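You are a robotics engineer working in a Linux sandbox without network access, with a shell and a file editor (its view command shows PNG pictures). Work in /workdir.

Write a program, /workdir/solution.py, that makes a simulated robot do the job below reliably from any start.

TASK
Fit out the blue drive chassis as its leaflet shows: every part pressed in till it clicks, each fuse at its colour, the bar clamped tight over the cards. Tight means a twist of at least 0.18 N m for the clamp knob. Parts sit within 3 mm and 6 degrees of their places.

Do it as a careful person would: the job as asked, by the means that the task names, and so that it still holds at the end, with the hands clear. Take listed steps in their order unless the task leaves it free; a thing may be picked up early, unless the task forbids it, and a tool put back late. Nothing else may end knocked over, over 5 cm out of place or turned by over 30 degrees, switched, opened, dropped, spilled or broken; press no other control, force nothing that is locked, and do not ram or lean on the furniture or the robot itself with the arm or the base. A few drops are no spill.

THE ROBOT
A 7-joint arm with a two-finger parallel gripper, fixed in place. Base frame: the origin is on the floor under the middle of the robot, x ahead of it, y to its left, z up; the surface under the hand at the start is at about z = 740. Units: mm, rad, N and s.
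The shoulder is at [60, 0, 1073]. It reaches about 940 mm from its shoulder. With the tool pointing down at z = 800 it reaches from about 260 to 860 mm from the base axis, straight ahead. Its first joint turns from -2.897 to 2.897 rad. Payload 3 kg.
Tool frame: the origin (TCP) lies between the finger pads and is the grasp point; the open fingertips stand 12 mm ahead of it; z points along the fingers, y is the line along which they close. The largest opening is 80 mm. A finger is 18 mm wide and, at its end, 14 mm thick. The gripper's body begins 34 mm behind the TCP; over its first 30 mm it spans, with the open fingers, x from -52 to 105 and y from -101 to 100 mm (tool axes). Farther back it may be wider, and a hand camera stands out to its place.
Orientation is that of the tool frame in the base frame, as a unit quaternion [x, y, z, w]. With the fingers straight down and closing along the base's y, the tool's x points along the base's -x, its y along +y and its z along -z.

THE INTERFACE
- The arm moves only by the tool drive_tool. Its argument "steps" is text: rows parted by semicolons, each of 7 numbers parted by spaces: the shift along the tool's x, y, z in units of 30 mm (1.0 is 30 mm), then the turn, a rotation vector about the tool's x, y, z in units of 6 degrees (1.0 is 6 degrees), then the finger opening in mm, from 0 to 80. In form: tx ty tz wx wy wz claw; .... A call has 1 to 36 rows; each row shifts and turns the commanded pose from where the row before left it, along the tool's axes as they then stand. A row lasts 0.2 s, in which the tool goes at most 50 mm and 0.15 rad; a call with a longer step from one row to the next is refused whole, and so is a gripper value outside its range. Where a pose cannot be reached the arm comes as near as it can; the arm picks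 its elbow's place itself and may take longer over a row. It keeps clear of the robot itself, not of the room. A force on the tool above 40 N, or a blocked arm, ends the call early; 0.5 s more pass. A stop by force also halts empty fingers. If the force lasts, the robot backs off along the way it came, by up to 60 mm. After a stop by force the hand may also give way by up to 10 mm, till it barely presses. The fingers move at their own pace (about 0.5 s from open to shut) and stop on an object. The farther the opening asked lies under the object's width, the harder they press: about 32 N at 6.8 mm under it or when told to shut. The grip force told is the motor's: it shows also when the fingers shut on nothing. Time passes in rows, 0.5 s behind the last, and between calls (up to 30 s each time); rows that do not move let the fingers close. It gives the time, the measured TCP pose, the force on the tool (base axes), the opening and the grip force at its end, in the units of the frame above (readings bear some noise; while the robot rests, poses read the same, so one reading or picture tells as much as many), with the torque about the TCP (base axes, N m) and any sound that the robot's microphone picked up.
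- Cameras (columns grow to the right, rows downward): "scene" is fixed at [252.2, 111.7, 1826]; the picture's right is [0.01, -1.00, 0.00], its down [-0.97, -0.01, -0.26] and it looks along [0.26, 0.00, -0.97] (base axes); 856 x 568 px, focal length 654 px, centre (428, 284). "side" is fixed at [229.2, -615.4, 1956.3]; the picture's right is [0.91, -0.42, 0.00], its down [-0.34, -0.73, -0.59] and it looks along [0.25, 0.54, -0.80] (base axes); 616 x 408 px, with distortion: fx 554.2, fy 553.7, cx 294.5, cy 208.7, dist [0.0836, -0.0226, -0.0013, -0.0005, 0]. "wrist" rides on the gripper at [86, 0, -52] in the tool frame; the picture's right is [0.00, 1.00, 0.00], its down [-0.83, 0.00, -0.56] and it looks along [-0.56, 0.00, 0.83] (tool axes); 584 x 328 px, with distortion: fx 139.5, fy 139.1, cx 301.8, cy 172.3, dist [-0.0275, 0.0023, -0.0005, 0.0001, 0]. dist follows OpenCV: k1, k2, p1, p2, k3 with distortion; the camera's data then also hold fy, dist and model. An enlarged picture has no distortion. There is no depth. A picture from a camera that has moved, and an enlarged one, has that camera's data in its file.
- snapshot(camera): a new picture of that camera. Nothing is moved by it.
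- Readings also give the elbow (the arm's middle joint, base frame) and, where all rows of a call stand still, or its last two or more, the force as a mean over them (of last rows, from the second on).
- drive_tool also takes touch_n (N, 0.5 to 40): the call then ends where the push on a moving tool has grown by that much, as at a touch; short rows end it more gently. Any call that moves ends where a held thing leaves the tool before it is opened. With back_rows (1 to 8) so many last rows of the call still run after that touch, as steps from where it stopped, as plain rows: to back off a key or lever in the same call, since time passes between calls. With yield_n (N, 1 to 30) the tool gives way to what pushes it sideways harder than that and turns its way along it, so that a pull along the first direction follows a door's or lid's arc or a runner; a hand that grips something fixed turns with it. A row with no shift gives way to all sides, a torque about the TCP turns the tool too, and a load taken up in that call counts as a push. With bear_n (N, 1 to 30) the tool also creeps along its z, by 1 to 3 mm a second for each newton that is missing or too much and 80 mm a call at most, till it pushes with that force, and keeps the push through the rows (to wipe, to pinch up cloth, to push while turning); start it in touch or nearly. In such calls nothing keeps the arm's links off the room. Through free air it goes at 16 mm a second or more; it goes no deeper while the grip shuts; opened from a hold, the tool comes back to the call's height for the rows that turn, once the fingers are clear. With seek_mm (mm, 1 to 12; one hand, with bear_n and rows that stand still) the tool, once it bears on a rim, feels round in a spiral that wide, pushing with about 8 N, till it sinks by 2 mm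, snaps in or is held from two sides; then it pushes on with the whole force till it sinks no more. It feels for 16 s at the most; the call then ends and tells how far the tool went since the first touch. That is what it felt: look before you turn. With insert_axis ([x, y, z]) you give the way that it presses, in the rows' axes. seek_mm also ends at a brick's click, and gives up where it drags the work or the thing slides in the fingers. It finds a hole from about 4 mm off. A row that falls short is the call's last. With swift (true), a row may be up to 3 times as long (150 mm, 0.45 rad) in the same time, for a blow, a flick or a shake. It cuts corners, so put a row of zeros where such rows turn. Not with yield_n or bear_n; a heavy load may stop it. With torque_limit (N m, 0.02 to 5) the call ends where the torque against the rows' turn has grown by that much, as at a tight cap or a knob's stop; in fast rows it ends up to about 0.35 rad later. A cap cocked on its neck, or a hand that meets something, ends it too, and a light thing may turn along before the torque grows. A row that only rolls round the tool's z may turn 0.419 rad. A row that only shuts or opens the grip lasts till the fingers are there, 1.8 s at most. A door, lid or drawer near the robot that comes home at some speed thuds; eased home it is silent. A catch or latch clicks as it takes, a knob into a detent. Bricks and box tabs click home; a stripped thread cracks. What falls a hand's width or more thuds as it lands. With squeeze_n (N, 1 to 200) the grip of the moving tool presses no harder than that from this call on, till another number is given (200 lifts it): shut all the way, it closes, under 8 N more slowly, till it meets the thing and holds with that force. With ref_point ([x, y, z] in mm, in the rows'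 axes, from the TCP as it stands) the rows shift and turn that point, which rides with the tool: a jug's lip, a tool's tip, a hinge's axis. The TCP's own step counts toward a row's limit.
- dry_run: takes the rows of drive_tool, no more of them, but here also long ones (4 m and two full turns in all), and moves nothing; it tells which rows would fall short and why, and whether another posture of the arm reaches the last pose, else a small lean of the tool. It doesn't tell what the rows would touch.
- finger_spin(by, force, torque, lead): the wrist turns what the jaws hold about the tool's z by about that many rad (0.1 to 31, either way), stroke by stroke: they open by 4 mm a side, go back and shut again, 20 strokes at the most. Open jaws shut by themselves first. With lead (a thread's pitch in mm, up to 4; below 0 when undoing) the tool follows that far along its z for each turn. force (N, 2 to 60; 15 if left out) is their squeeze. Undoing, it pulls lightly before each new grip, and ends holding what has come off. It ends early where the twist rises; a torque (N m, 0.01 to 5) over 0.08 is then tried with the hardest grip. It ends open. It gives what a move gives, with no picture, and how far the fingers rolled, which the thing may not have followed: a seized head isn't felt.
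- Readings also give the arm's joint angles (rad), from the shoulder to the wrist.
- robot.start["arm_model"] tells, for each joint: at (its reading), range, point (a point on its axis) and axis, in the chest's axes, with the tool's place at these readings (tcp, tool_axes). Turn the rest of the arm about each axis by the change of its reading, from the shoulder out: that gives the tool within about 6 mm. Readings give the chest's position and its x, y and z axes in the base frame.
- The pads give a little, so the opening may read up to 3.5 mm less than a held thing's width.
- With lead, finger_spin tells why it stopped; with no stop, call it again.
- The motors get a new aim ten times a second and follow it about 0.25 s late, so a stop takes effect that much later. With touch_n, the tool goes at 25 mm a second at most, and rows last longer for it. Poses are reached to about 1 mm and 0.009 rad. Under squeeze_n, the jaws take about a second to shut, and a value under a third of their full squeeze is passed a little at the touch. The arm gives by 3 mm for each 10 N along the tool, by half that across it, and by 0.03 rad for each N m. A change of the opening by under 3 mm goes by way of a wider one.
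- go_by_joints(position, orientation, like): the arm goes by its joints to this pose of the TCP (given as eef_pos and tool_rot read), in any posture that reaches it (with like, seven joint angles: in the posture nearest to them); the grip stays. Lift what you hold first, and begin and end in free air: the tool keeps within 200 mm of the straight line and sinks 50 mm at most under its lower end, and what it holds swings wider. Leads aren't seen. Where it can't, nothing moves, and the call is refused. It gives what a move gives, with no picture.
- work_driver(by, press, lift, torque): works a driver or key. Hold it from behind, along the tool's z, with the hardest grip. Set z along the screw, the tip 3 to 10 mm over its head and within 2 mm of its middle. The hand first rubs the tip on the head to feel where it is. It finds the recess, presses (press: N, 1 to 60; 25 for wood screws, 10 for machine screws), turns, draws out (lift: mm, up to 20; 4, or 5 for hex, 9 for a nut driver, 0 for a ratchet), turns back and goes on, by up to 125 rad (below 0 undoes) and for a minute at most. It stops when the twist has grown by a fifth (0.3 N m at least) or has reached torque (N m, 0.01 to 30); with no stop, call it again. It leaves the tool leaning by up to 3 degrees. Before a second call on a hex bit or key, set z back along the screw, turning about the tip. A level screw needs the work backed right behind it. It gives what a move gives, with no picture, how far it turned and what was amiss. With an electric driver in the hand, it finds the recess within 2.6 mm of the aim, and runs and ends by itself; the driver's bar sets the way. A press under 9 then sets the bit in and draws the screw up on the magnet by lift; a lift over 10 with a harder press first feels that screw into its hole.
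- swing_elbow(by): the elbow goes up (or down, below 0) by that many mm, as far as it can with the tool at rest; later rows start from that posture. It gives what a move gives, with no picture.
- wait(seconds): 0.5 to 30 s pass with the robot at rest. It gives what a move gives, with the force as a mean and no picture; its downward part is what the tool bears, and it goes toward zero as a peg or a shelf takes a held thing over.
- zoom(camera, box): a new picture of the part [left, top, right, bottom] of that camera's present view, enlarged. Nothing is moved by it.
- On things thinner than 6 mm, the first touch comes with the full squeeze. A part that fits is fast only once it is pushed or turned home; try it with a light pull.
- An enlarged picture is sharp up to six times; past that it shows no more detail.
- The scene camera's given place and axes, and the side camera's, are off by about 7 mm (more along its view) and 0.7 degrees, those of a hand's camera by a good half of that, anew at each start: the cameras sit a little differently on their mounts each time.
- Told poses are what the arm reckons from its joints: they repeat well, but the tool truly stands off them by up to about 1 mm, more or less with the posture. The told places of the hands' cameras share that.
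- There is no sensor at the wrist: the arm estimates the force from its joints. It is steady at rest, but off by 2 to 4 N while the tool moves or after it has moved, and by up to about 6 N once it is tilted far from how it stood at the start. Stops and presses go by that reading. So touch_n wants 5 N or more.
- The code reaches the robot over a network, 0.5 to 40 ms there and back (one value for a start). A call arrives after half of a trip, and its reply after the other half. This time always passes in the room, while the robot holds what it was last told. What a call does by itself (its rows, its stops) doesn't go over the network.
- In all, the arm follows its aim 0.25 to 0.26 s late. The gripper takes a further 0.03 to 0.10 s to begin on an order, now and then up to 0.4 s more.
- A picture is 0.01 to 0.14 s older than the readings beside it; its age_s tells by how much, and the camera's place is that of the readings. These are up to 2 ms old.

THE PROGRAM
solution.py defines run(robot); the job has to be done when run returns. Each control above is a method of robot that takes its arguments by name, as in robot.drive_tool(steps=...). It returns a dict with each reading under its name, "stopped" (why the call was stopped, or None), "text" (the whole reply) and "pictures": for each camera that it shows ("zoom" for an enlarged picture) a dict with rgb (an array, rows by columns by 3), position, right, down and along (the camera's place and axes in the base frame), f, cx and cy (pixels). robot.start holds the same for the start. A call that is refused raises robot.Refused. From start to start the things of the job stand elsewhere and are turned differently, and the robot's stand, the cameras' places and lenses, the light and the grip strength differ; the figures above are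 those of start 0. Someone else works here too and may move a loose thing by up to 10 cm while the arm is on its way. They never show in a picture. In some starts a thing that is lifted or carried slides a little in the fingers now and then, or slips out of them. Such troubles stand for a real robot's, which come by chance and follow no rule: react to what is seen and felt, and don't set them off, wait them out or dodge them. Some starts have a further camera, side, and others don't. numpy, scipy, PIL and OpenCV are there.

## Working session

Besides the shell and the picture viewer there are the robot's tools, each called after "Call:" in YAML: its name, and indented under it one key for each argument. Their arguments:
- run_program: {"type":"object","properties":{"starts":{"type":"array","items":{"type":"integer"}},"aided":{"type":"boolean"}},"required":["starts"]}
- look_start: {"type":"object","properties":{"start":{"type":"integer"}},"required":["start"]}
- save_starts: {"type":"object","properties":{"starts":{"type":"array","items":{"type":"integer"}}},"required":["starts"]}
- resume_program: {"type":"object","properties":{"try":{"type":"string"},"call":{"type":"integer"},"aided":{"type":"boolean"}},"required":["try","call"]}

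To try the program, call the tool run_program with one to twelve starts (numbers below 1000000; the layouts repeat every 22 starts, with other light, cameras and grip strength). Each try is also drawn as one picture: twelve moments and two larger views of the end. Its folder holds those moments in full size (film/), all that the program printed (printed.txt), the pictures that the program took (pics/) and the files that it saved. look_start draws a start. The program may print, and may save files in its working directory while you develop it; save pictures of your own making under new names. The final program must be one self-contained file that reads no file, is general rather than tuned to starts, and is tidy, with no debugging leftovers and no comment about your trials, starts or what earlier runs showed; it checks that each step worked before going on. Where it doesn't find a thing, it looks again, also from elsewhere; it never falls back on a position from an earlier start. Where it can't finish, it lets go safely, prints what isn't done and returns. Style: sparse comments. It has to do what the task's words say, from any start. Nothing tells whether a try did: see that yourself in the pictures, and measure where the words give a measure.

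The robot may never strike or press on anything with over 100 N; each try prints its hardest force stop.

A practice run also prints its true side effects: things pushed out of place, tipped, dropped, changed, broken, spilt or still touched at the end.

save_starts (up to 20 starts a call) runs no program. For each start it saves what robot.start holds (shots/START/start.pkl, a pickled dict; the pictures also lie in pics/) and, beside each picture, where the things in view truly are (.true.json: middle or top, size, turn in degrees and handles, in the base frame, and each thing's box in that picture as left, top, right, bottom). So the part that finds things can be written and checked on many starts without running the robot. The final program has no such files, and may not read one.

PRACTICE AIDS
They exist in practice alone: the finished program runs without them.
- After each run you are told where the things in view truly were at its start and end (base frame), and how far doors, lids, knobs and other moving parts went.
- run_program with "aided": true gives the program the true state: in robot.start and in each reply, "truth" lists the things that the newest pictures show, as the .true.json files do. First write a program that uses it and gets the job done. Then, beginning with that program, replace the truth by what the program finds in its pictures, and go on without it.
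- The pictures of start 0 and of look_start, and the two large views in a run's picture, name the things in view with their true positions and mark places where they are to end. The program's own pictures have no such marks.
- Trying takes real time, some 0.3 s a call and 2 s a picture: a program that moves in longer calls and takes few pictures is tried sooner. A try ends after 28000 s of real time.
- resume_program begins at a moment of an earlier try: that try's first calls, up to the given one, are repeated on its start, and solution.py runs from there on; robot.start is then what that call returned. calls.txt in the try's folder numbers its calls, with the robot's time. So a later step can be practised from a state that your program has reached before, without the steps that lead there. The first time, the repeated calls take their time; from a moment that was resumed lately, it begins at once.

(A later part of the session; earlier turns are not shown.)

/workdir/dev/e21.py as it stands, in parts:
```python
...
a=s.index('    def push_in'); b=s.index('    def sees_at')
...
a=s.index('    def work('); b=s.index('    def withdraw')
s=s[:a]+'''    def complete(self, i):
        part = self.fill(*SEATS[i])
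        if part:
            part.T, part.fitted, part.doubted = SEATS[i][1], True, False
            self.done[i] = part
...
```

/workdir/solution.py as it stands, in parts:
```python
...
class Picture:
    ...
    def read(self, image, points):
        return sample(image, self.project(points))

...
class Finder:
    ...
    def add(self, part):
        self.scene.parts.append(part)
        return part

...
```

```bash
cd /workdir && cat src/35_parts.py src/45_ground.py src/70_planner.py
```

```text
# ---------------------------------------------------------------- kinds of parts

def upright_on(up):
    """The rotation that brings a direction of a part to the top."""
    up = unit(np.array(up, float))
    return spin(swing(up, Z)) if up[2] > -.999 else turn(X, 180)


@dataclass(eq=False)
class Kind:
    """Size is that of the body, which the fingers may hold; sink is how deep it enters a holder.

    Set down upright on the level, it rights itself from a lean of up to steady degrees.
    """
    name: str
    shape: Shape
    colours: tuple
    size: tuple
    sink: float = 0.
    marks: tuple = ()
    steady: float = 0.
    blades: bool = False
    round: bool = False
    symmetric: bool = True

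    @cached_property
    def middle(self):
        return np.array([0, 0, -self.size[2] / 2])

    @cached_property
    def skin(self):
        return np.concatenate([solid.skin(5) for solid in self.shape.solids])

    @cached_property
    def outline(self):
        """A few samples of the coloured edges, for the coarse search."""
        points, along, first, second, _ = self.shape.samples
        bare = (points[:, 2] < -self.size[2] - .1) & self.blades
        keep = np.flatnonzero((first != second).any(1) & ~bare)
        keep = keep[np.linspace(0, len(keep) - 1, 72).astype(int)]
        return points[keep] - self.middle, along[keep], first[keep], second[keep]

    @cached_property
    def attitudes(self):
        """Ways to stand, lie or lean on the level, with the body's middle over the origin."""
        angles = np.radians(np.arange(0, 181, 15))
        ups = [(np.sin(a), 0, np.cos(a)) for a in angles]
        if not self.round:
            ups += [(0, np.sin(a), np.cos(a)) for a in angles[1:-1]] + list(product((1,), (-1, 1), (-1, 1)))
            ups += [(np.cos(a), np.sin(a), 0) for a in angles[1:-1] if abs(np.cos(a)) > .1]
        if not self.symmetric:
            ups += [(-x, -y, z) for x, y, z in ups if np.hypot(x, y) > .1]
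        poses = []
        for up in ups:
            T = upright_on(up) @ shift(*-self.middle)
            T = shift(z=-apply(T, self.shape.corners)[:, 2].min()) @ T
            period = 360 if abs(up[2]) < .999 or not self.symmetric else 36 if self.round else 180
            poses += [turn(Z, yaw) @ T for yaw in range(0, period, 10)]
        return np.array(poses)

    @cached_property
    def lookalikes(self):
        """The turns about the body's middle that leave its outline much the same."""
        turns = [np.eye(4), turn(X, 180)] + ([] if self.symmetric else [turn(Z, 180), turn(Y, 180)])
        if np.ptp(self.size) < 3:
            turns = [a @ b for a in turns + [turn(axis, way) for axis in (X, Y) for way in (90, -90)]
                     for b in (np.eye(4), turn(Z, 90))]
        return [shift(*self.middle) @ T @ shift(*-self.middle) for T in turns]

    @cached_property
    def faces(self):
        """Points on the body's faces, their normals, and whether they lie on print or holes."""
        half, points, normals = np.array(self.size) / 2, [], []
        for axis, side in product(range(3), (-1, 1)):
            spans = [[side * h] if i == axis else np.linspace(2 - h, h - 2, int(h * 1.3)) for i, h in enumerate(half)]
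            face = np.array(list(product(*spans))) + self.middle
            points.append(face)
            normals.append(np.tile(side * np.eye(3)[axis], (len(face), 1)))
        points, normals = np.concatenate(points), np.concatenate(normals)
        flush = abs(self.shape.solids[0].outside(points - 1.5 * normals) + 1.5) < .6
        points, normals = points[flush], normals[flush]
        marked = np.zeros(len(points), bool)
        for centre, size in self.marks:
            marked |= (abs(points - centre) <= np.array(size) / 2).all(1)
        return points, normals, marked


FUSES = [Kind(f"{colour} fuse", fuse_shape(), (colour,), (28.8, 8.9, 21.5), 10, [((0, 0, 0), (9, 5, 1))], blades=True)
         for colour in ("yellow", "green", "orange")]
RELAY = Kind("relay", relay_shape(), ("dark",), (27.8, 27.8, 26), 9.5,
             [((x, 0, 0), (4.6, 18, 1)) for x in (-3.7, 3.7)], steady=12, blades=True)
BLOCK = Kind("terminal block", block_shape(), ("green",), (30.9, 13, 18.8), 9.2,
             [((x, 0, z), size) for x in (-11.4, -3.8, 3.8, 11.4) for z, size in ((0, (5, 5, 1)), (-8.9, (4.5, 14, 6.2)))],
             steady=5)
KNOB = Kind("knob", knob_shape(), ("dark",), (27.6, 27.6, 12), 13, [((0, 0, 0), (5.5, 5.5, 1))], steady=15, round=True)
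BAR = Kind("bar", bar_shape(), (), (248, 20, 8), 24, steady=10)
MAIN_CARD = Kind("main card", card_shape(False), ("red", "green"), (40, 11.8, 18.3), 42, symmetric=False)
AXIS_CARD = Kind("axis card", card_shape(True), ("blue", "green"), (40, 11.8, 18.3), 42, symmetric=False)
CARDS, SMALL_PARTS = [MAIN_CARD, AXIS_CARD], [*FUSES, RELAY, BLOCK, KNOB]
CLICKING = [*CARDS, *FUSES, RELAY, BLOCK]

SEATS = [(kind, shift(CAGE_X, y, 99)) for kind, y in zip([MAIN_CARD] + 4 * [AXIS_CARD], CARD_YS)]
SEATS += [(kind, shift(ROW_X, y, 45.4)) for kind, y in zip(FUSES, FUSE_YS)]
SEATS += [(RELAY, shift(ROW_X, y, 49)) for y in RELAY_YS] + [(BLOCK, shift(ROW_X, y, 42)) for y in BLOCK_YS]
SEATS += [(BAR, shift(CAGE_X, 0, 108.4) @ turn(Z, 90))] + [(KNOB, shift(CAGE_X, y, 125.3)) for y in POST_YS]


@dataclass(eq=False)
class Part:
    """A part at pose T; while it is held, grasp is the tool's pose in its frame."""
    kind: Kind
    T: np.ndarray
    merit: float = 0.
    fitted: bool = False
    doubted: bool = False
    grasp: np.ndarray = None

    @property
    def middle(self):
        return apply(self.T, self.kind.middle)

    @property
    def levels(self):
        return apply(self.T, self.kind.shape.corners)[:, 2]

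    @property
    def solids(self):
        return self.kind.shape.placed(self.T)


def sits_in(kind, T, seat, proud=10.):
    """Whether a part at this pose is in the seat, standing no prouder than that."""
    x, y, z = (T - seat)[:3, 3]
    along = T[:3, 0] @ seat[:3, 0]
    aligned = kind.round or (abs(along) if kind.symmetric else along) > .99
    return aligned and np.hypot(x, y) < (4 if kind.round else 2.5) and -6 < z < proud and lean(T) < (1 if kind is BAR else 6)


# ---------------------------------------------------------------- free room

BATCH = 1000


def in_batches(function, poses):
    """The function's results for many poses, a few at a time to spare memory."""
    return np.concatenate([function(poses[first:first + BATCH]) for first in range(0, max(len(poses), 1), BATCH)])


class Ground:
    """A height map of what stands on the table, one cell to the mm, with widened copies."""
    CORNER, SIZE = np.array([-520, -720]), (960, 1360)
    MARGINS = (0, 1, 2, 3, 5, 8, 12)

    def __init__(self, solids, clutter=None):
        self.height = np.zeros(self.SIZE, np.float32) if clutter is None else clutter.copy()
        for solid in solids:
            self.raise_to(solid)

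    def raise_to(self, solid):
        low = np.maximum(np.floor(solid.corners.min(0)[:2] - self.CORNER), 0).astype(int)
        high = np.minimum(np.ceil(solid.corners.max(0)[:2] - self.CORNER) + 1, self.SIZE).astype(int)
        if (high <= low).any():
            return
        x, y = np.ogrid[low[0]:high[0], low[1]:high[1]]
        top, bottom = np.inf, -np.inf
        for (nx, ny, nz), offset in zip(solid.normals, solid.offsets):
            level = (offset + .01 - nx * (x + self.CORNER[0]) - ny * (y + self.CORNER[1])) / (nz or 1e-9)
            top, bottom = (np.minimum(top, level), bottom) if nz >= 0 else (top, np.maximum(bottom, level))
        window = self.height[low[0]:high[0], low[1]:high[1]]
        np.maximum(window, np.where(top >= bottom, top, 0), out=window, casting="unsafe")

    @cached_property
    def widened(self):
        maps, current = {0: self.height}, self.height
        for radius in range(1, self.MARGINS[-1] + 1):
            form = cv2.MORPH_RECT if radius % 5 in (2, 4) else cv2.MORPH_CROSS
            current = cv2.dilate(current, cv2.getStructuringElement(form, (3, 3)))
            if radius in self.MARGINS:
                maps[radius] = current
        return maps

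    def cells(self, points):
        index = np.clip((points[..., :2] - self.CORNER + .5).astype(int), 0, np.subtract(self.SIZE, 1))
        return index[..., 0] * self.SIZE[1] + index[..., 1]

    def under(self, points, margin=0):
        return (self.widened[margin] if margin else self.height).take(self.cells(points))

    def room(self, tools, skin, headroom):
        """For each pose, the widest margin that the skin's points keep; -1 where they touch."""
        if len(tools) > BATCH:
            return in_batches(lambda some: self.room(some, skin, headroom), tools)
        points = apply(tools, skin)
        cells, levels = self.cells(points), points[..., 2]
        room, clear = np.full(len(points), -1), np.arange(len(points))
        for margin in self.MARGINS:
            gaps = levels[clear] - self.widened[margin].take(cells[clear])
            clear = clear[gaps.min(-1) >= headroom(margin)]
            room[clear] = margin
        return room

    def finger_room(self, tools, opening):
        return self.room(tools, finger_skin(round(opening)), lambda margin: .6)

    def palm_room(self, tools):
        return self.room(tools, palm_skin(16), lambda margin: margin)

    def clears_palm(self, tool):
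        """A finer check of one pose, which does not miss thin things such as the studs."""
        points = apply(tool, palm_skin(3))
        return (points[:, 2] - self.under(points, 1)).min() > 1

    def hand_room(self, tools, opening, load=None):
        points = np.vstack([palm_skin(16), finger_skin(round(opening))] + ([] if load is None else [load]))
        return self.room(tools, points, lambda margin: margin)

    def misses_ball(self, centre, radius):
        points = grid(-radius, radius, -radius, radius, 8).reshape(-1, 3) + centre
        spare = radius ** 2 - ((points - centre) ** 2).sum(1)
        return (self.under(points, 5) < centre[2] - np.sqrt(np.maximum(spare, 0)))[spare > 0].all()


@lru_cache(None)
def finger_skin(opening):
    solids = finger_shape(opening).solids
    return np.concatenate([solid.skin(step) for solid, step in zip(solids, (4.5, 9) * 2)])


@lru_cache(None)
def palm_skin(step):
    points = np.concatenate([solid.skin(step) for solid in PALM.solids[:-1]] + [PALM.solids[-1].skin(16)])
    return points[(np.array([solid.outside(points) for solid in PALM.solids]) > -1).all(0)]


# ---------------------------------------------------------------- choosing grasps and places

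STEEPEST, DETOUR, KNOB_OPENING = 56, 9., 37
TURNS = (-45, -30, -20, -10, 10, 20, 30)
PROUD = {BLOCK: 7.5, KNOB: 5.5}


@dataclass
class Grasps:
    """Tool poses in a part's frame, the width that each must span, and the risk in each."""
    poses: np.ndarray
    widths: np.ndarray
    risks: np.ndarray

    def __getitem__(self, which):
        return Grasps(self.poses[which], self.widths[which], self.risks[which])

    def thinned(self):
        """The indices of a few of the best grasps from each direction."""
        families = {}
        for i in np.argsort(self.risks):
            families.setdefault(tuple(self.poses[i, :3, :3].round(2).ravel()), []).append(i)
        return np.array([i for members in families.values() for i in members[:7:3]][:600])


def fouls_hand(kind, span, grasps):
    across, along, ahead = np.moveaxis(apply(inv(grasps), kind.skin[::2]), -1, 0)
    fingers = (abs(across) < 10) & (abs(along) > span / 2 + .5) & (ahead < 13)
    return (fingers | (abs(across) < 25) & (ahead < -30)).any(1)


@lru_cache(None)
def grasps_of(kind):
    """All the ways to have both pads on the body and nothing else against the hand."""
    pad = grid(-8, 9, -5, 11, 1).reshape(-1, 3)[:, (0, 2, 1)]
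    offsets = np.array([shift(x, 0, z) for x in range(-10, 11, 2) for z in range(-22, 3)])
    holds = np.concatenate([turn(Y, angle) @ DOWN @ offsets for angle in range(-180, 180, 5)])
    x, _, z = np.moveaxis(apply(holds, pad).astype(np.float32), -1, 0)
    (length, width, height), overall = kind.size, -kind.shape.corners[:, 2].min()
    sides = [(shift(*kind.middle), 9 if kind.round else length, height, width, 0)]
    if not kind.round and kind is not BAR:
        sides.append((shift(*kind.middle) @ turn(Z, 90), width, height, length, 2.5))
    if kind in SMALL_PARTS and not kind.round:
        sides.append((shift(z=-overall / 2) @ turn(X, 90), length, width, overall, 5))
    rows = []
    for side, (frame, breadth, depth, span, risk) in enumerate(sides):
        touching = (abs(x) <= breadth / 2) & (abs(z) <= depth / 2)
        area = touching.sum(1) + 1e-3
        risks = risk + 2 * np.maximum(min(200, .9 * area.max()) / area - 1, 0)
        risks += .2 * abs((x * touching).sum(1) / area) + .02 * abs(holds[:, 0, 3])
        firm = (area > 35) & ((side < 2) | (np.hypot(abs(x) - 5, z).min(1) < .8))
        poses, risks = frame @ holds[firm], risks[firm]
        clear = ~in_batches(partial(fouls_hand, kind, span), poses)
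        rows += [(turn(Z, yaw) @ poses[clear] @ turn(Z, roll), np.full(clear.sum(), span), risks[clear])
                 for yaw in range(0, 180 if kind.round else 1, 36) for roll in (0, 180)]
    return Grasps(*(np.concatenate(column) for column in zip(*rows)))


def spans(part, tools):
    """How wide the fingers have to be to pass the body."""
    x, y, z = np.moveaxis(apply(inv(tools) @ part.T, part.kind.shape.solids[0].skin(5)), -1, 0)
    return 2 * (abs(y) * ((abs(x) < 12) & (z < 15))).max(-1)


def steepness(tools):
    return 180 - lean(tools)


def approach(tool):
    """The way up and out of a grasp, between the pads."""
    return unit(Z - tool[2, 1] * tool[:3, 1])


@dataclass
class Plan:
    """Place is the part's pose where it is let go; pick is the tool's pose where it is taken."""
    cost: float
    index: int
    place: np.ndarray
    home: bool
    grasp: np.ndarray = None
    pick: np.ndarray = None
    span: float = 0.
    opening: float = 0.


class Planner:
    """Finds the safest way to a seat: straight there, or by way of a rest for a better grasp."""

    def __init__(self, cell):
        self.cell, self.scene = cell, cell.scene
        self.least = {}

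    def hazard(self, ground, tools, openings, care=1.):
        """For each tool pose, the risk of touching something or falling short, and the fingers' spare room."""
        slack = self.cell.arm.linkage.slack(self.cell.arm.frame @ tools)
        room, risk = np.full(len(tools), -1), np.full(len(tools), np.inf)
        for opening in np.unique(openings.round()):
            same = (openings.round() == opening) & (slack > 3)
            room[same] = ground.finger_room(tools[same], opening)
        palm = ground.palm_room(tools[room >= 0])
        risk[room >= 0] = np.where(palm < 1, np.inf, np.interp(palm, Ground.MARGINS, (0, 12, 6, 3, 1.2, .4, 0)))
        risk += care * np.interp(room, Ground.MARGINS, (7, 4, 2, 1.2, .5, .2, 0)) + np.interp(slack, (3, 10, 30), (4, 1, 0))
        return risk, room

    def free_spots(self, ground, near):
        room = cv2.distanceTransform((ground.height < 1).astype(np.uint8), cv2.DIST_L2, 3)
        points = grid(-330, -140, -300, 300, 10).reshape(-1, 3)
        merit = np.minimum(room.take(ground.cells(points)), 110) - .06 * norm(points - near, axis=1)
        for _ in range(3):
            spot = points[merit.argmax()]
            merit[norm(points - spot, axis=1) < 70] = -np.inf
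            yield spot

    def holders(self, part):
        """Empty places that keep a part upright, as poses of its body's bottom."""
        tray, rack = self.scene.place_of("tray"), self.scene.place_of("rack")
        places = []
        if part.kind in FUSES and tray is not None:
            places = [tray @ shift(x, y, TRAY_TOP) for x, y in TRAY_POCKETS]
        if part.kind in CARDS and rack is not None:
            places = [rack @ shift(0, k * RACK_PITCH, RACK_CARD_TOP - part.kind.size[2]) for k in range(-2, 3)]
        others = [solid for other in self.scene.parts if other is not part for solid in other.solids]
        return [T for T in places if all(solid.outside(T[:3, 3]) > 12 for solid in others)]

    def rests(self, part, ground):
        """Poses in which to set a part down for another grasp, and what each costs."""
        kind, rests = part.kind, []
        for holder, yaw in product(self.holders(part), (0, 180)):
            for angle in (0, 5, -5, 9, -9, 13, -13) if kind in FUSES else (0,):
                T = holder @ turn(Z, yaw) @ shift(z=.08 * abs(angle)) @ turn(X, angle) @ shift(z=kind.size[2])
                rests.append((T, DETOUR + (angle / 8) ** 2))
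        ways = [(Z, 1 if kind.steady else 5, kind.steady), (-Z, 6, 0)]
        ways += [(up, 3.5, 12) for up in (Y, -Y)] + [(up, 4, 6) for up in (X, -X)]
        spots = list(self.free_spots(ground, part.middle))
        for up, detours, slack in [] if kind in CARDS and rests else ways:
            leans = [(X, 0)] + [(axis, share * slack) for axis in (X, Y) for share in (-1, -.5, .5, 1) if slack]
            for axis, angle in leans:
                T = turn(axis, angle) @ upright_on(up) @ shift(*-kind.middle)
                T = shift(z=-apply(T, kind.shape.corners)[:, 2].min()) @ T
                cost = detours * DETOUR + 2.5 * (angle / (slack or 1)) ** 2
                rests += [(shift(*spot) @ turn(Z, yaw) @ T, cost + .3 * rank)
                          for rank, spot in enumerate(spots) for yaw in range(0, 360, 30)]
        return (np.array(column) for column in zip(*rests))

    def can_right(self, kind, T, ground):
        """Whether the hand would have room for the steep grasp that stands the part up from this pose."""
        tool = shift(*apply(T, kind.middle) * (1, 1, 0) + 17 * Z) @ turn(Z, heading(T[:3, 2])) @ turn(Y, 46) @ DOWN
        return abs(T[2, 2]) > .8 or (ground.hand_room(shift(z=6) @ tool[None], 40)[0] >= 3
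                                     and self.cell.can_hold(tool, ground) is not None)

    def pair(self, kind, grasps, places, costs, ground, home, usable, bound=99.):
        """The best of the grasps with the best of the places, if they cost less than the bound."""
        raised = shift(z=PROUD.get(kind, 4.) if home else 0) @ places
        tilts = np.degrees(np.arccos(np.clip(-places[:, 2, :3] @ grasps.poses[:, :3, 2].T, -1, 1)))
        i, j = np.nonzero(tilts < STEEPEST)
        palms = apply(grasps.poses, PALM.corners[:40])
        above = np.einsum("nk,npk->np", raised[i, 2, :3], palms[j]).min(1) + raised[i, 2, 3] > 1
        i, j = i[above], j[above]
        floors = costs[i] + grasps.risks[j] + (tilts[i, j] / (10 if home else 35)) ** 2
        order, best = np.argsort(floors)[:30000], None
        for first in range(0, len(order), 600):
            batch = order[first:first + 600]
            if floors[batch[0]] > bound:
                break
            tools = raised[i[batch]] @ grasps.poses[j[batch]]
            totals = floors[batch] + self.hazard(ground, tools, grasps.widths[j[batch]] + 2.4, .4 if home else 1)[0]
            totals += abs(np.arctan2(tools[:, 1, 0], -tools[:, 0, 0])) / (1 if home else 7)
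            for k in np.argsort(totals)[:60]:
                place, index = places[i[batch[k]]], j[batch[k]]
                if totals[k] < bound and usable(index) and self.cell.can_hold(tools[k], ground) is not None:
                    if self.can_right(kind, place, ground):
                        best, bound = Plan(totals[k], index, place, home, grasps.poses[index]), totals[k]
        return best

    def homeward(self, kind, seat, grasps, ground, usable):
        """The best way into the seat; its cost is counted from that of the ideal grasp."""
        period = 36 if kind.round else 180 if kind.symmetric else 360
        seats = np.array([seat @ turn(Z, yaw) for yaw in range(0, 360, period)])
        key = seat.tobytes()
        if key not in self.least:
            ideal = self.pair(kind, grasps_of(kind), seats[:1], np.zeros(1), ground, True, lambda index: True)
            self.least[key] = ideal.cost if ideal else 0
        return self.pair(kind, grasps, seats, np.full(len(seats), -self.least[key]), ground, True, usable)

    def place(self, part, seat, grasps, usable=lambda index: True):
        """The best of the grasps, and where to let go with it."""
        ground = self.scene.ground(part)
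        plan = None if seat is None else self.homeward(part.kind, seat, grasps, ground, usable)
        if plan is None or plan.cost > DETOUR + grasps.risks.min():
            few = grasps.thinned()
            detour = self.pair(part.kind, grasps[few], *self.rests(part, ground), ground, False,
                               lambda index: usable(few[index]), plan.cost if plan else 99)
            if detour:
                plan, detour.index = detour, few[detour.index]
        return plan

    def stroke(self, knob, seat):
        """The hold on a knob at the start of a stroke, as upright as reach allows, and the stroke's angle."""
        ground, yaws = self.scene.ground(knob), np.arange(150, -151, -6)
        for tilt in (0, 12, 20, 28, 36):
            level = 6 * np.cos(np.radians(tilt)) + 9 * np.sin(np.radians(tilt)) - 13
            holds = np.array([shift(z=level) @ turn(Z, yaw) @ turn(Y, -tilt) @ DOWN @ shift(z=-6) for yaw in yaws])
            risks, _ = self.hazard(ground, seat @ holds, np.full(len(yaws), KNOB_OPENING))
            joints = [self.cell.can_hold(tool, ground) for tool in shift(z=24) @ seat @ holds]
            risks += [np.inf if angles is None or abs(angles[6]) > 2.6 else .3 * abs(angles[6]) for angles in joints]
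            for sweep in (156, 120, 96):
                worst = np.lib.stride_tricks.sliding_window_view(risks, sweep // 6 + 1).max(1)
                if worst.min() < 9:
                    note("stroke plan", tilt, sweep, yaws[worst.argmin()], worst.min())  #dbg
                    return holds[worst.argmin()], sweep
        raise Trouble("a knob was out of reach for turning")

    def touches(self, part, ground):
        """The best poses in which the shut fingers' lowest edge or corner rests on a part's top."""
        top = part.middle + (50 - first_hit(part.solids, part.middle + 50 * Z, -Z[None])[0]) * Z
        tools = np.array([turn(Z, way) @ turn(Y, tilt) @ turn(Z, yaw) @ DOWN
                          for way, tilt, yaw in product(range(0, 360, 15), range(5, 66, 5), range(0, 360, 15))])
        tips = apply(tools, finger_shape(0).corners)
        lowest = tips[..., 2:] < tips[..., 2:].min(1, keepdims=True) + .1
        tools[:, :3, 3] = top - (tips * lowest).sum(1) / lowest.sum(1)
        risks = self.hazard(ground, tools, np.zeros(len(tools)))[0] + (steepness(tools) / 35) ** 2
        return tools[np.argsort(risks)[:min(400, np.isfinite(risks).sum())]]

    def drag(self, part, seat):
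        """For a part that cannot be gripped: a touch on its top, and the way to draw it to where it can."""
        ground, start, middle, floor = self.scene.ground(part), part.T, part.middle, part.levels.min()
        tools, options = self.touches(part, ground), []
        for length, (x, y) in product((20, 35, 55, 90) if len(tools) else (), ring(0, 0, 1, 36)):
            way = length * np.array([x, y, 0])
            part.T = shift(*way) @ start
            blocked = ground.under(middle + np.linspace(.3, 1, 12)[:, None] * way, 12).max() > floor + 3
            if blocked or self.scene.overlap(part) > 3 or len(options) > 20:
                continue
            courses = np.array([shift(*share * way) @ tools for share in np.linspace(0, 1, 5)])
            risks = np.max([self.hazard(ground, poses, np.zeros(len(tools)))[0] for poses in courses], 0) + (steepness(tools) / 35) ** 2
            usable = (i for i in np.argsort(risks)[:30] if np.isfinite(risks[i])
                      and all(self.cell.can_hold(tool, ground) is not None for tool in (*courses[::2, i], shift(z=12) @ tools[i])))
            i = next(usable, None)
            plan = i is not None and self.plan(part, seat, (0, *TURNS))
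            note("drag option", way, i is not None and risks[i], plan and plan.cost)  #dbg
            options += [(plan.cost + risks[i] + .1 * length, tools[i], way)] if plan else []
        part.T = start
        return min(options, key=lambda option: option[0])[1:] if options else None

    def plan(self, part, seat, turns=(0,), shunned=()):
        """How to take a part and where to let it go. The closing fingers may level it, or turn it by these angles."""
        ground = self.scene.ground(part)
        up = np.eye(3)[abs(part.T[2, :3]).argmax()]
        levelling = swing(part.T[:3, :3] @ up * np.sign(part.T[2, :3] @ up), Z)
        if part.kind in FUSES and self.scene.in_tray(part, 4) and norm(levelling) > .17:
            # Set fully upright, a fuse that has sunk into a pocket would be wedged there.
            levelling = .07 * unit(levelling)
        rows = []
        for nudge in [np.radians(angle) * Z for angle in turns] + [levelling] * int(norm(levelling) > .03):
            nudged, grasps = shift(*part.middle) @ spin(nudge) @ shift(*-part.middle) @ part.T, grasps_of(part.kind)
            grasps = grasps[grasps.poses[:, :3, 2] @ nudged[2, :3] < -np.cos(np.radians(STEEPEST))]
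            grasps = grasps[ground.under(apply(nudged @ grasps.poses, 12 * Z)) < apply(nudged @ grasps.poses, 12 * Z)[:, 2]]
            tools = nudged @ grasps.poses
            widths = in_batches(partial(spans, part), tools) if nudge.any() else grasps.widths
            risks, room = self.hazard(ground, tools, widths + 3)
            risks += grasps.risks + (steepness(tools) / 35) ** 2 + 12 * norm(nudge) + 15 * abs(tools[:, 2, 1])
            for tool in shunned:
                risks += 8 * (abs(tools - tool)[:, :3, :3].max((1, 2)) < .2) * (norm((tools - tool)[:, :3, 3], axis=1) < 12)
            columns = grasps.poses, grasps.widths, risks, tools, widths + 3 + np.clip(room, 0, 9)
            rows.append([column[np.isfinite(risks)] for column in columns])
        *columns, tools, openings = (np.concatenate(column) for column in zip(*rows))

        @lru_cache(None)
        def usable(i):
            way_in = np.array([shift(*approach(tools[i]) * back) @ tools[i] for back in (6, 15, 30)])
            return ground.finger_room(way_in, openings[i]).min() >= 0 and self.cell.can_hold(tools[i], ground) is not None

        plan = self.place(part, seat, Grasps(*columns), usable) if len(tools) else None
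        if plan:
            plan.pick, plan.span, plan.opening = tools[plan.index], columns[1][plan.index], openings[plan.index]
        return plan
```

```bash
cd /workdir && cat src/40_finding.py; python3 -m pyflakes solution.py 2>&1 | head; python3 - <<'EOF'
import ast,re
s=open('/workdir/solution.py').read()
t=ast.parse(s)
names=set()
for n in ast.walk(t):
    if isinstance(n,(ast.FunctionDef,ast.ClassDef)): names.add(n.name)
    if isinstance(n,ast.Name) and isinstance(n.ctx,ast.Store): names.add(n.id)
    if isinstance(n,ast.Attribute) and isinstance(n.ctx,ast.Store): names.add(n.attr)
    if isinstance(n,ast.alias): names.add(n.asname or n.name)
    if isinstance(n,ast.arg): names.add(n.arg)
print([n for n in names if len(re.findall(r'\b'+re.escape(n)+r'\b',s))<2])
for f in ast.walk(t):
    if isinstance(f,ast.FunctionDef):
        st={n.id for n in ast.walk(f) if isinstance(n,ast.Name) and isinstance(n.ctx,ast.Store)}|{a.arg for a in f.args.args}
        ld={n.id for n in ast.walk(f) if isinstance(n,ast.Name) and isinstance(n.ctx,ast.Load)}
        if st-ld-{'_','self'}: print(f.name, st-ld)
print([(i+1,len(l)) for i,l in enumerate(s.split('\n')) if len(l)>130])
print([l for l in s.split('\n') if '#' in l and not l.startswith('# ---')])
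EOF
```

```text
# ---------------------------------------------------------------- finding things

FAR = 2000.


def disc(radius):
    return cv2.getStructuringElement(cv2.MORPH_ELLIPSE, (2 * int(round(radius)) + 1,) * 2)


def edge_map(pictures, points):
    """Edges that the pictures agree on at a level grid of points, as doubled directions."""
    total, count = 0, 0
    for picture in pictures:
        tone = picture.read(picture.smooth, points)
        dx, dy = (cv2.Sobel(tone, cv2.CV_32F, *order) / 8 for order in ((0, 1), (1, 0)))
        doubled = np.dstack([(dx * dx - dy * dy).sum(2), 2 * (dx * dy).sum(2)])
        seen = picture.inside(picture.project(points), 3)[..., None]
        total, count = total + seen * doubled / (norm(doubled, axis=2, keepdims=True) + .03), count + seen
    return (total / (count + .5)).astype(np.float32)


def spot_flat(shape, level, pictures, points, yaws):
    """The place of a flat thing, by the edges of its top."""
    spots, along, first, second, _ = shape.samples
    on_top = spots[:, 2] > spots[:, 2].max() - .5

    def template(yaw, step):
        half = int(norm(spots, axis=1).max() / step) + 4
        patch = np.zeros((2 * half + 1, 2 * half + 1, 2), np.float32)
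        i, j, _ = (apply(turn(Z, yaw), spots[on_top]) / step + half).round().astype(int).T
        x, y, _ = apply(turn(Z, yaw), along[on_top]).T
        np.add.at(patch, (i, j), -np.column_stack([x * x - y * y, 2 * x * y]))
        return cv2.GaussianBlur(patch, (0, 0), 1)

    edges = edge_map(pictures, points * (1, 1, 0) + level * Z)
    edges[CHASSIS.solids[2].outside(points * (1, 1, 0)) < 6] = 0
    _, T = best_match(edges, template, points * (1, 1, 0), yaws)
    return shift(z=level - spots[:, 2].max()) @ T


def clue_maps(kind, point, picture, others):
    """Round a point of a picture: how well each pixel suits an outline, an inner edge or the inside."""
    half = int(norm(kind.shape.corners - kind.middle, axis=1).max()) + 28
    scale, centre = picture.scale(point), picture.project(point)
    pixels = (centre + scale * grid(-half, half + 1, -half, half + 1, 1)[..., :2]).astype(np.float32)
    blur = max(.45 * scale, .1)
    tone = sample(cv2.GaussianBlur(picture.smooth, (0, 0), blur), pixels)
    colour = cv2.morphologyEx(sample(cv2.GaussianBlur(picture.mask(*kind.colours), (0, 0), blur), pixels), cv2.MORPH_CLOSE, disc(3))
    rays = picture.rays(pixels)
    depth = first_hit([*others, *picture.hand], picture.eye, rays.reshape(-1, 3)).reshape(pixels.shape[:2])
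    hidden = (depth < picture.f / scale - 6) | ~picture.inside(pixels)
    slopes = [cv2.Sobel(tone, cv2.CV_32F, *order) / 8 for order in ((0, 1), (1, 0))]
    rims, inner = [], []
    for x, y in ring(0, 0, 1, 16):
        edge = norm(x * slopes[0] + y * slopes[1], axis=2)
        edge = cv2.GaussianBlur(edge / (edge + .2), (0, 0), 1)
        inside, outside = (ndimage.shift(colour, (way * x, way * y), order=1, mode="nearest") for way in (2, -2))
        rims.append(.7 * edge + .6 * inside - .4 * outside)
        inner.append(.4 * edge + .6 * colour)
    maps = np.array(rims + inner + [.6 * colour])
    maps[:, hidden] = .35
    return maps, centre, scale


def rough_poses(kind, point, pictures, others, floors):
    """The poses near a point that suit the pictures best: some upright, some lying, some leaning."""
    attitudes = kind.attitudes
    spots, along, first, second = (np.einsum("nij,pj->npi", attitudes[:, :3, :3], v) for v in kind.outline)
    heights = apply(attitudes, kind.middle)[:, 2]
    views = []
    for picture in pictures:
        maps, centre, scale = clue_maps(kind, point, picture, others)
        sight, size = unit(picture.eye - point), maps.shape[1]
        flat = np.array([picture.project(point + axis) - centre for axis in (X, Y, Z)]) / scale
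        a, b = first @ sight, second @ sight
        normal = (along @ flat)[..., ::-1] * (1, -1)
        normal *= np.sign((normal * ((first + second) @ flat)).sum(-1, keepdims=True))
        layer = (np.arctan2(normal[..., 1], normal[..., 0]) * 8 / np.pi).round().astype(int) % 16
        layer = np.where(a * b < 0, layer, np.where(a > 0, layer + 16, 32))
        weight = np.where(a * b < 0, 1, .35).astype(np.float32)
        cells = ((picture.project(point + spots) - centre) / scale).round().astype(int) + size // 2
        views.append((maps.ravel(), (layer * size + cells[..., 0]) * size + cells[..., 1], weight / weight.sum(1)[:, None], flat, size))

    def rate(which, places):
        total = 0
        for maps, index, weight, flat, size in views:
            moves = np.clip(((places - point) @ flat).round().astype(int), -25, 25) @ (size, 1)
            total += np.einsum("nmp,np->nm", maps.take(index[which, None] + moves[..., None], mode="clip"), weight[which])
        return total / len(views)

    around = grid(-12, 13, -12, 13, 3).reshape(-1, 3) + point * (1, 1, 0)
    around = np.concatenate([around + floor * Z for floor in floors])
    upright, level = attitudes[:, 2, 2] > .999, abs(attitudes[:, 2, :3]).max(1) > .999
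    poses = []
    for group, count in ((upright, 3), (level & ~upright, 6), (~level, 10)):
        which = np.flatnonzero(group)
        places = around + heights[which, None, None] * Z
        for step, kept in ((2, 200), (1.5, 100), (1, 50), (0, 50)):
            scores = np.concatenate([rate(which[i:i + 20], places[i:i + 20]) for i in range(0, len(which), 20)])
            best = np.argsort(-scores.max(1))[:kept]
            which, found = which[best], places[best, scores[best].argmax(1)]
            places = found[:, None] + step * np.array(list(product((-1, 0, 1), repeat=3)))
        for i, place in zip(which, found):
            T = shift(*place - heights[i] * Z) @ attitudes[i]
            if len(poses) < count and not any(alike(kind, T, other) for other in poses):
                poses.append(T)
    return poses


def alike(kind, A, B):
    """Whether the body fills much the same space in both poses."""
    half = np.array(kind.size) / 2
    corners = apply(inv(A) @ B, kind.shape.solids[0].corners) - kind.middle
    return (abs(corners) - half).max() < 2.6


def paintwork(kind, poses, pictures, others):
    """Above zero where print and holes show as expected, below it where the faces look wrong."""
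    total, count = 0, 20
    for T, picture in zip(poses, pictures):
        points, normals, marked = kind.faces
        points, blockers = apply(T, points), [*others, *picture.hand, *kind.shape.placed(T)[1:]]
        seen = (unit(picture.eye - points) @ T[:3, :3] * normals).sum(1) > .35
        seen &= picture.inside(picture.project(points))
        seen[seen] = first_hit(blockers, picture.eye, points[seen] - picture.eye) > 1
        for normal in np.unique(normals[seen], axis=0):
            face = seen & (normals @ normal > 0)
            value = picture.read(picture.tones[2], points[face])
            foreign = np.clip(abs(np.log(value / np.median(value))) / .3 - .5, 0, 1)
            if kind.colours:
                missing = 1 - picture.read(picture.mask(*kind.colours), points[face])
                foreign = np.maximum(foreign, missing * (.4 if "dark" in kind.colours else 1))
            total += np.where(marked[face], 2 * (foreign - .25), -foreign).sum()
            count += face.sum()
    return total / count


def refine(kind, T, pictures, others, spread=(2, 2, 2, .12, .12, .12), reaches=(2.5, 1.8, 1.2, .8, .7)):
    """The part fitted from a near pose. Its merit is about 0.8 if it is right, and under 0.4 if not."""
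    T, poses = fit(kind.shape, T, pictures, spread, reaches, others)
    return Part(kind, T, agreement(kind.shape, poses, pictures, others) + paintwork(kind, poses, pictures, others))


def locate(kind, point, pictures, others, floors=(0,)):
    """The best pose for a part of this kind near the point, and its lead over the lookalikes."""
    def rank(part):
        misfit = abs(apply(part.T, kind.shape.corners)[:, 2].min() - np.array(floors)).min()
        return part.merit + .04 * (abs(part.T[2, :3]).max() > .997) - .03 * np.clip(misfit - 1.5, 0, 4)

    best = max((refine(kind, T, pictures, others) for T in rough_poses(kind, point, pictures, others, floors)), key=rank)
    flips = [refine(kind, best.T @ turned, pictures, others, reaches=(1.5, 1, .7)) for turned in kind.lookalikes]
    flips.sort(key=rank, reverse=True)
    return flips[0], rank(flips[0]) - rank(flips[1])


def close_merit(kind, T, picture, others=()):
    """How well one close picture bears a pose out. The edges across it count most, as they tell the height."""
    across = abs(visible_edges(kind.shape, T, picture, others)[2][:, 1]) > .7
    if len(across) < 3:
        return 0.
    merit = .4 * paintwork(kind, [T], [picture], others) if kind in SMALL_PARTS else 0
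    for which, within, weight in ((across, .5, .7), (~across, .9, .3)):
        merit += weight * support(kind.shape, T, picture, others, within)[which].sum() / (which.sum() + 4)
    return merit


def held_pose(kind, grasp, picture):
    """A held part's merit and pose: as the grasp has it, unless the picture clearly shows otherwise."""
    closing, upward = abs(grasp[:3, 1]), (picture.tool @ inv(grasp))[2, :3] ** 2
    spread = np.r_[.35 + .1 * closing + upward * (1 - closing), .008 + .03 * closing]
    down, crosswise = unit(picture.tool[2, :3] * (-1, 0, -1)), unit(np.cross(apply(inv(picture.tool), picture.eye), Y))

    def trial(slide, angle, doubt):
        start = picture.tool @ shift(*slide) @ turn(Y, angle) @ inv(grasp)
        T, _ = fit(kind.shape, start, [picture], spread, (2, 1.2, .8, .6))
        return close_merit(kind, T, picture) - doubt, T

    best = trial(0 * Z, 0, 0)
    slides = [(mm * down, 0, .04 + .006 * mm) for mm in (2, 4, 6, 8, 10, 13)]
    others = [(mm * crosswise, angle, .12 + .01 * abs(mm) + .1 * bool(angle) + .002 * abs(angle))
              for mm, angle in product((-5, -2.5, 0, 2.5, 5), range(-28, 29, 7))]
    for slide, angle, doubt in slides + others:
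        if best[0] + doubt < .85:
            best = max(best, trial(slide, angle, doubt), key=lambda found: found[0])
    return best


def depth_image(picture, solids):
    """For each pixel, the distance along the view to the nearest solid."""
    pixels = grid(.5, picture.size[0], .5, picture.size[1], 2)[..., :2].swapaxes(0, 1)
    rays = picture.rays(pixels)
    depth = np.minimum(first_hit([*solids, *picture.hand], picture.eye, rays.reshape(-1, 3)), FAR)
    return cv2.resize(depth.reshape(pixels.shape[:2]).astype(np.float32), picture.size, interpolation=cv2.INTER_NEAREST)


def hull(pictures, images, depths, points):
    """At each point, the mean of the images over the pictures that see it, and how many do."""
    total, count = 0, 0
    for picture, image, depth in zip(pictures, images, depths):
        pixels = picture.project(points)
        seen = picture.inside(pixels, 2) & ((points - picture.eye) @ picture.T[:3, 2] < sample(depth, pixels) + 2)
        total, count = total + seen * sample(image, pixels), count + seen
    return total / np.maximum(count, 1), count


def unexplained(colour, picture, depth):
    """The colour's mask, weakened where the chassis itself or what is fitted there accounts for it."""
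    rays = picture.rays(np.dstack(np.meshgrid(*map(np.arange, picture.size))))
    x, y, z = np.moveaxis(picture.eye + depth[..., None] * rays, -1, 0)
    chassis = (np.maximum(abs(x) - 97, abs(y) - 148.3) < 5 * (colour == "blue")) & (depth < FAR)
    board = chassis & (abs(z - BOARD_TOP) < 1.5)
    own = {kind.colours[0]: (abs(x + 24) < 14) & (abs(y - label) < 14) for kind, label in zip(FUSES, FUSE_YS)}
    own["green"] |= ~board & ((y < -38) | (z > SOCKET_TOP + 2))
    weight = np.where(chassis & own.get(colour, ~board), .5, 1).astype(np.float32)
    if colour == "green" and board.any():
        value = picture.tones[2]
        weight[chassis] *= np.clip(2.5 * value[chassis] / np.median(value[board]) - 2.8, .2, 1)
    return weight * picture.mask(colour)


def blobs(colour, pictures, depths, area, levels):
    """Part-sized patches of a colour that the pictures agree on, as (strength, point), the best first."""
    images = []
    for picture, depth in zip(pictures, depths):
        mask = unexplained(colour, picture, depth)
        closed = cv2.morphologyEx(mask, cv2.MORPH_CLOSE, disc(3 * picture.f / picture.eye[2]))
        lettering = np.clip(closed - mask - .4, 0, 1) * (picture.tones[2] > .8) * (colour == "dark")
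        images.append(closed + 2 * cv2.GaussianBlur(lettering, (0, 0), 2))
    layers = []
    for level in levels:
        mean, count = hull(pictures, images, depths, area + level * Z)
        layers.append(cv2.GaussianBlur((mean ** 2 * np.minimum(count, 2) / 2).astype(np.float32), (0, 0), 1.7))
    layers = np.array(layers)
    flat = ndimage.gaussian_filter(layers.max(0) + layers.mean(0), 1) / 2
    strength, found = flat - 1.2 * ndimage.gaussian_filter(flat, 9), []
    while strength.max() > .04:
        i, j = np.unravel_index(strength.argmax(), strength.shape)
        found.append((strength[i, j], area[i, j] + Z * np.average(levels, weights=layers[:, i, j] ** 2)))
        strength[norm(area - area[i, j], axis=2) < 17] = 0
    return found


def clutter_map(pictures, solids, earlier):
    """Heights of what is neither bare table nor one of the solids; the earlier ones where it is not shown."""
    area = grid(*np.column_stack([Ground.CORNER, Ground.CORNER + Ground.SIZE]).ravel() + 1.5, 4)
    shaded = Ground(solids).under(area, 12) > 12
    shaded = cv2.dilate(shaded.astype(np.uint8), disc(3)) > 0
    vivid, odd, depths = [], [], []
    for picture in pictures:
        (hue, saturation, value), scale = picture.tones, picture.f / picture.eye[2]
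        wood = ((abs(hue - 32) < 8) & (abs(saturation - .33) < .15)).astype(np.uint8)
        bare = cv2.dilate(cv2.erode(wood, disc(12 * scale)), disc(17 * scale)) > 0
        for images, foreign in ((vivid, (saturation > .35) & (value > .3)), (odd, (saturation > .13) | (value < .4))):
            images.append(cv2.dilate(cv2.morphologyEx((foreign & ~bare).astype(np.float32), cv2.MORPH_OPEN, disc(1)), disc(1)))
        explained = cv2.erode(depth_image(picture, solids), disc(4 * scale))
        depths.append(np.where(explained < FAR, 0, FAR).astype(np.float32))
    heights = np.zeros(area.shape[:2], np.float32)
    for level in range(2, 50, 5):
        (sure, count), (likely, _) = (hull(pictures, images, depths, area + level * Z) for images in (vivid, odd))
        heights[(np.where(shaded, sure, likely) > .8) & (count > 1)] = level + 4
    shown = sum(picture.inside(picture.project(area)) for picture in pictures)
    heights = np.where(shown < 2, np.minimum(earlier[::4, ::4], 55), heights)
    return cv2.resize(heights, Ground.SIZE[::-1], interpolation=cv2.INTER_NEAREST)


python3.13: No module named pyflakes
['run', '__getitem__']
spot_flat {'second', '_', 'first'}
find_chassis {'_', 'score'}
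[(845, 132), (879, 136), (2078, 136), (2080, 131), (2239, 131), (2240, 138), (2255, 131), (2398, 133)]
['            # Set fully upright, a fuse that has sunk into a pocket would be wedged there.']
```

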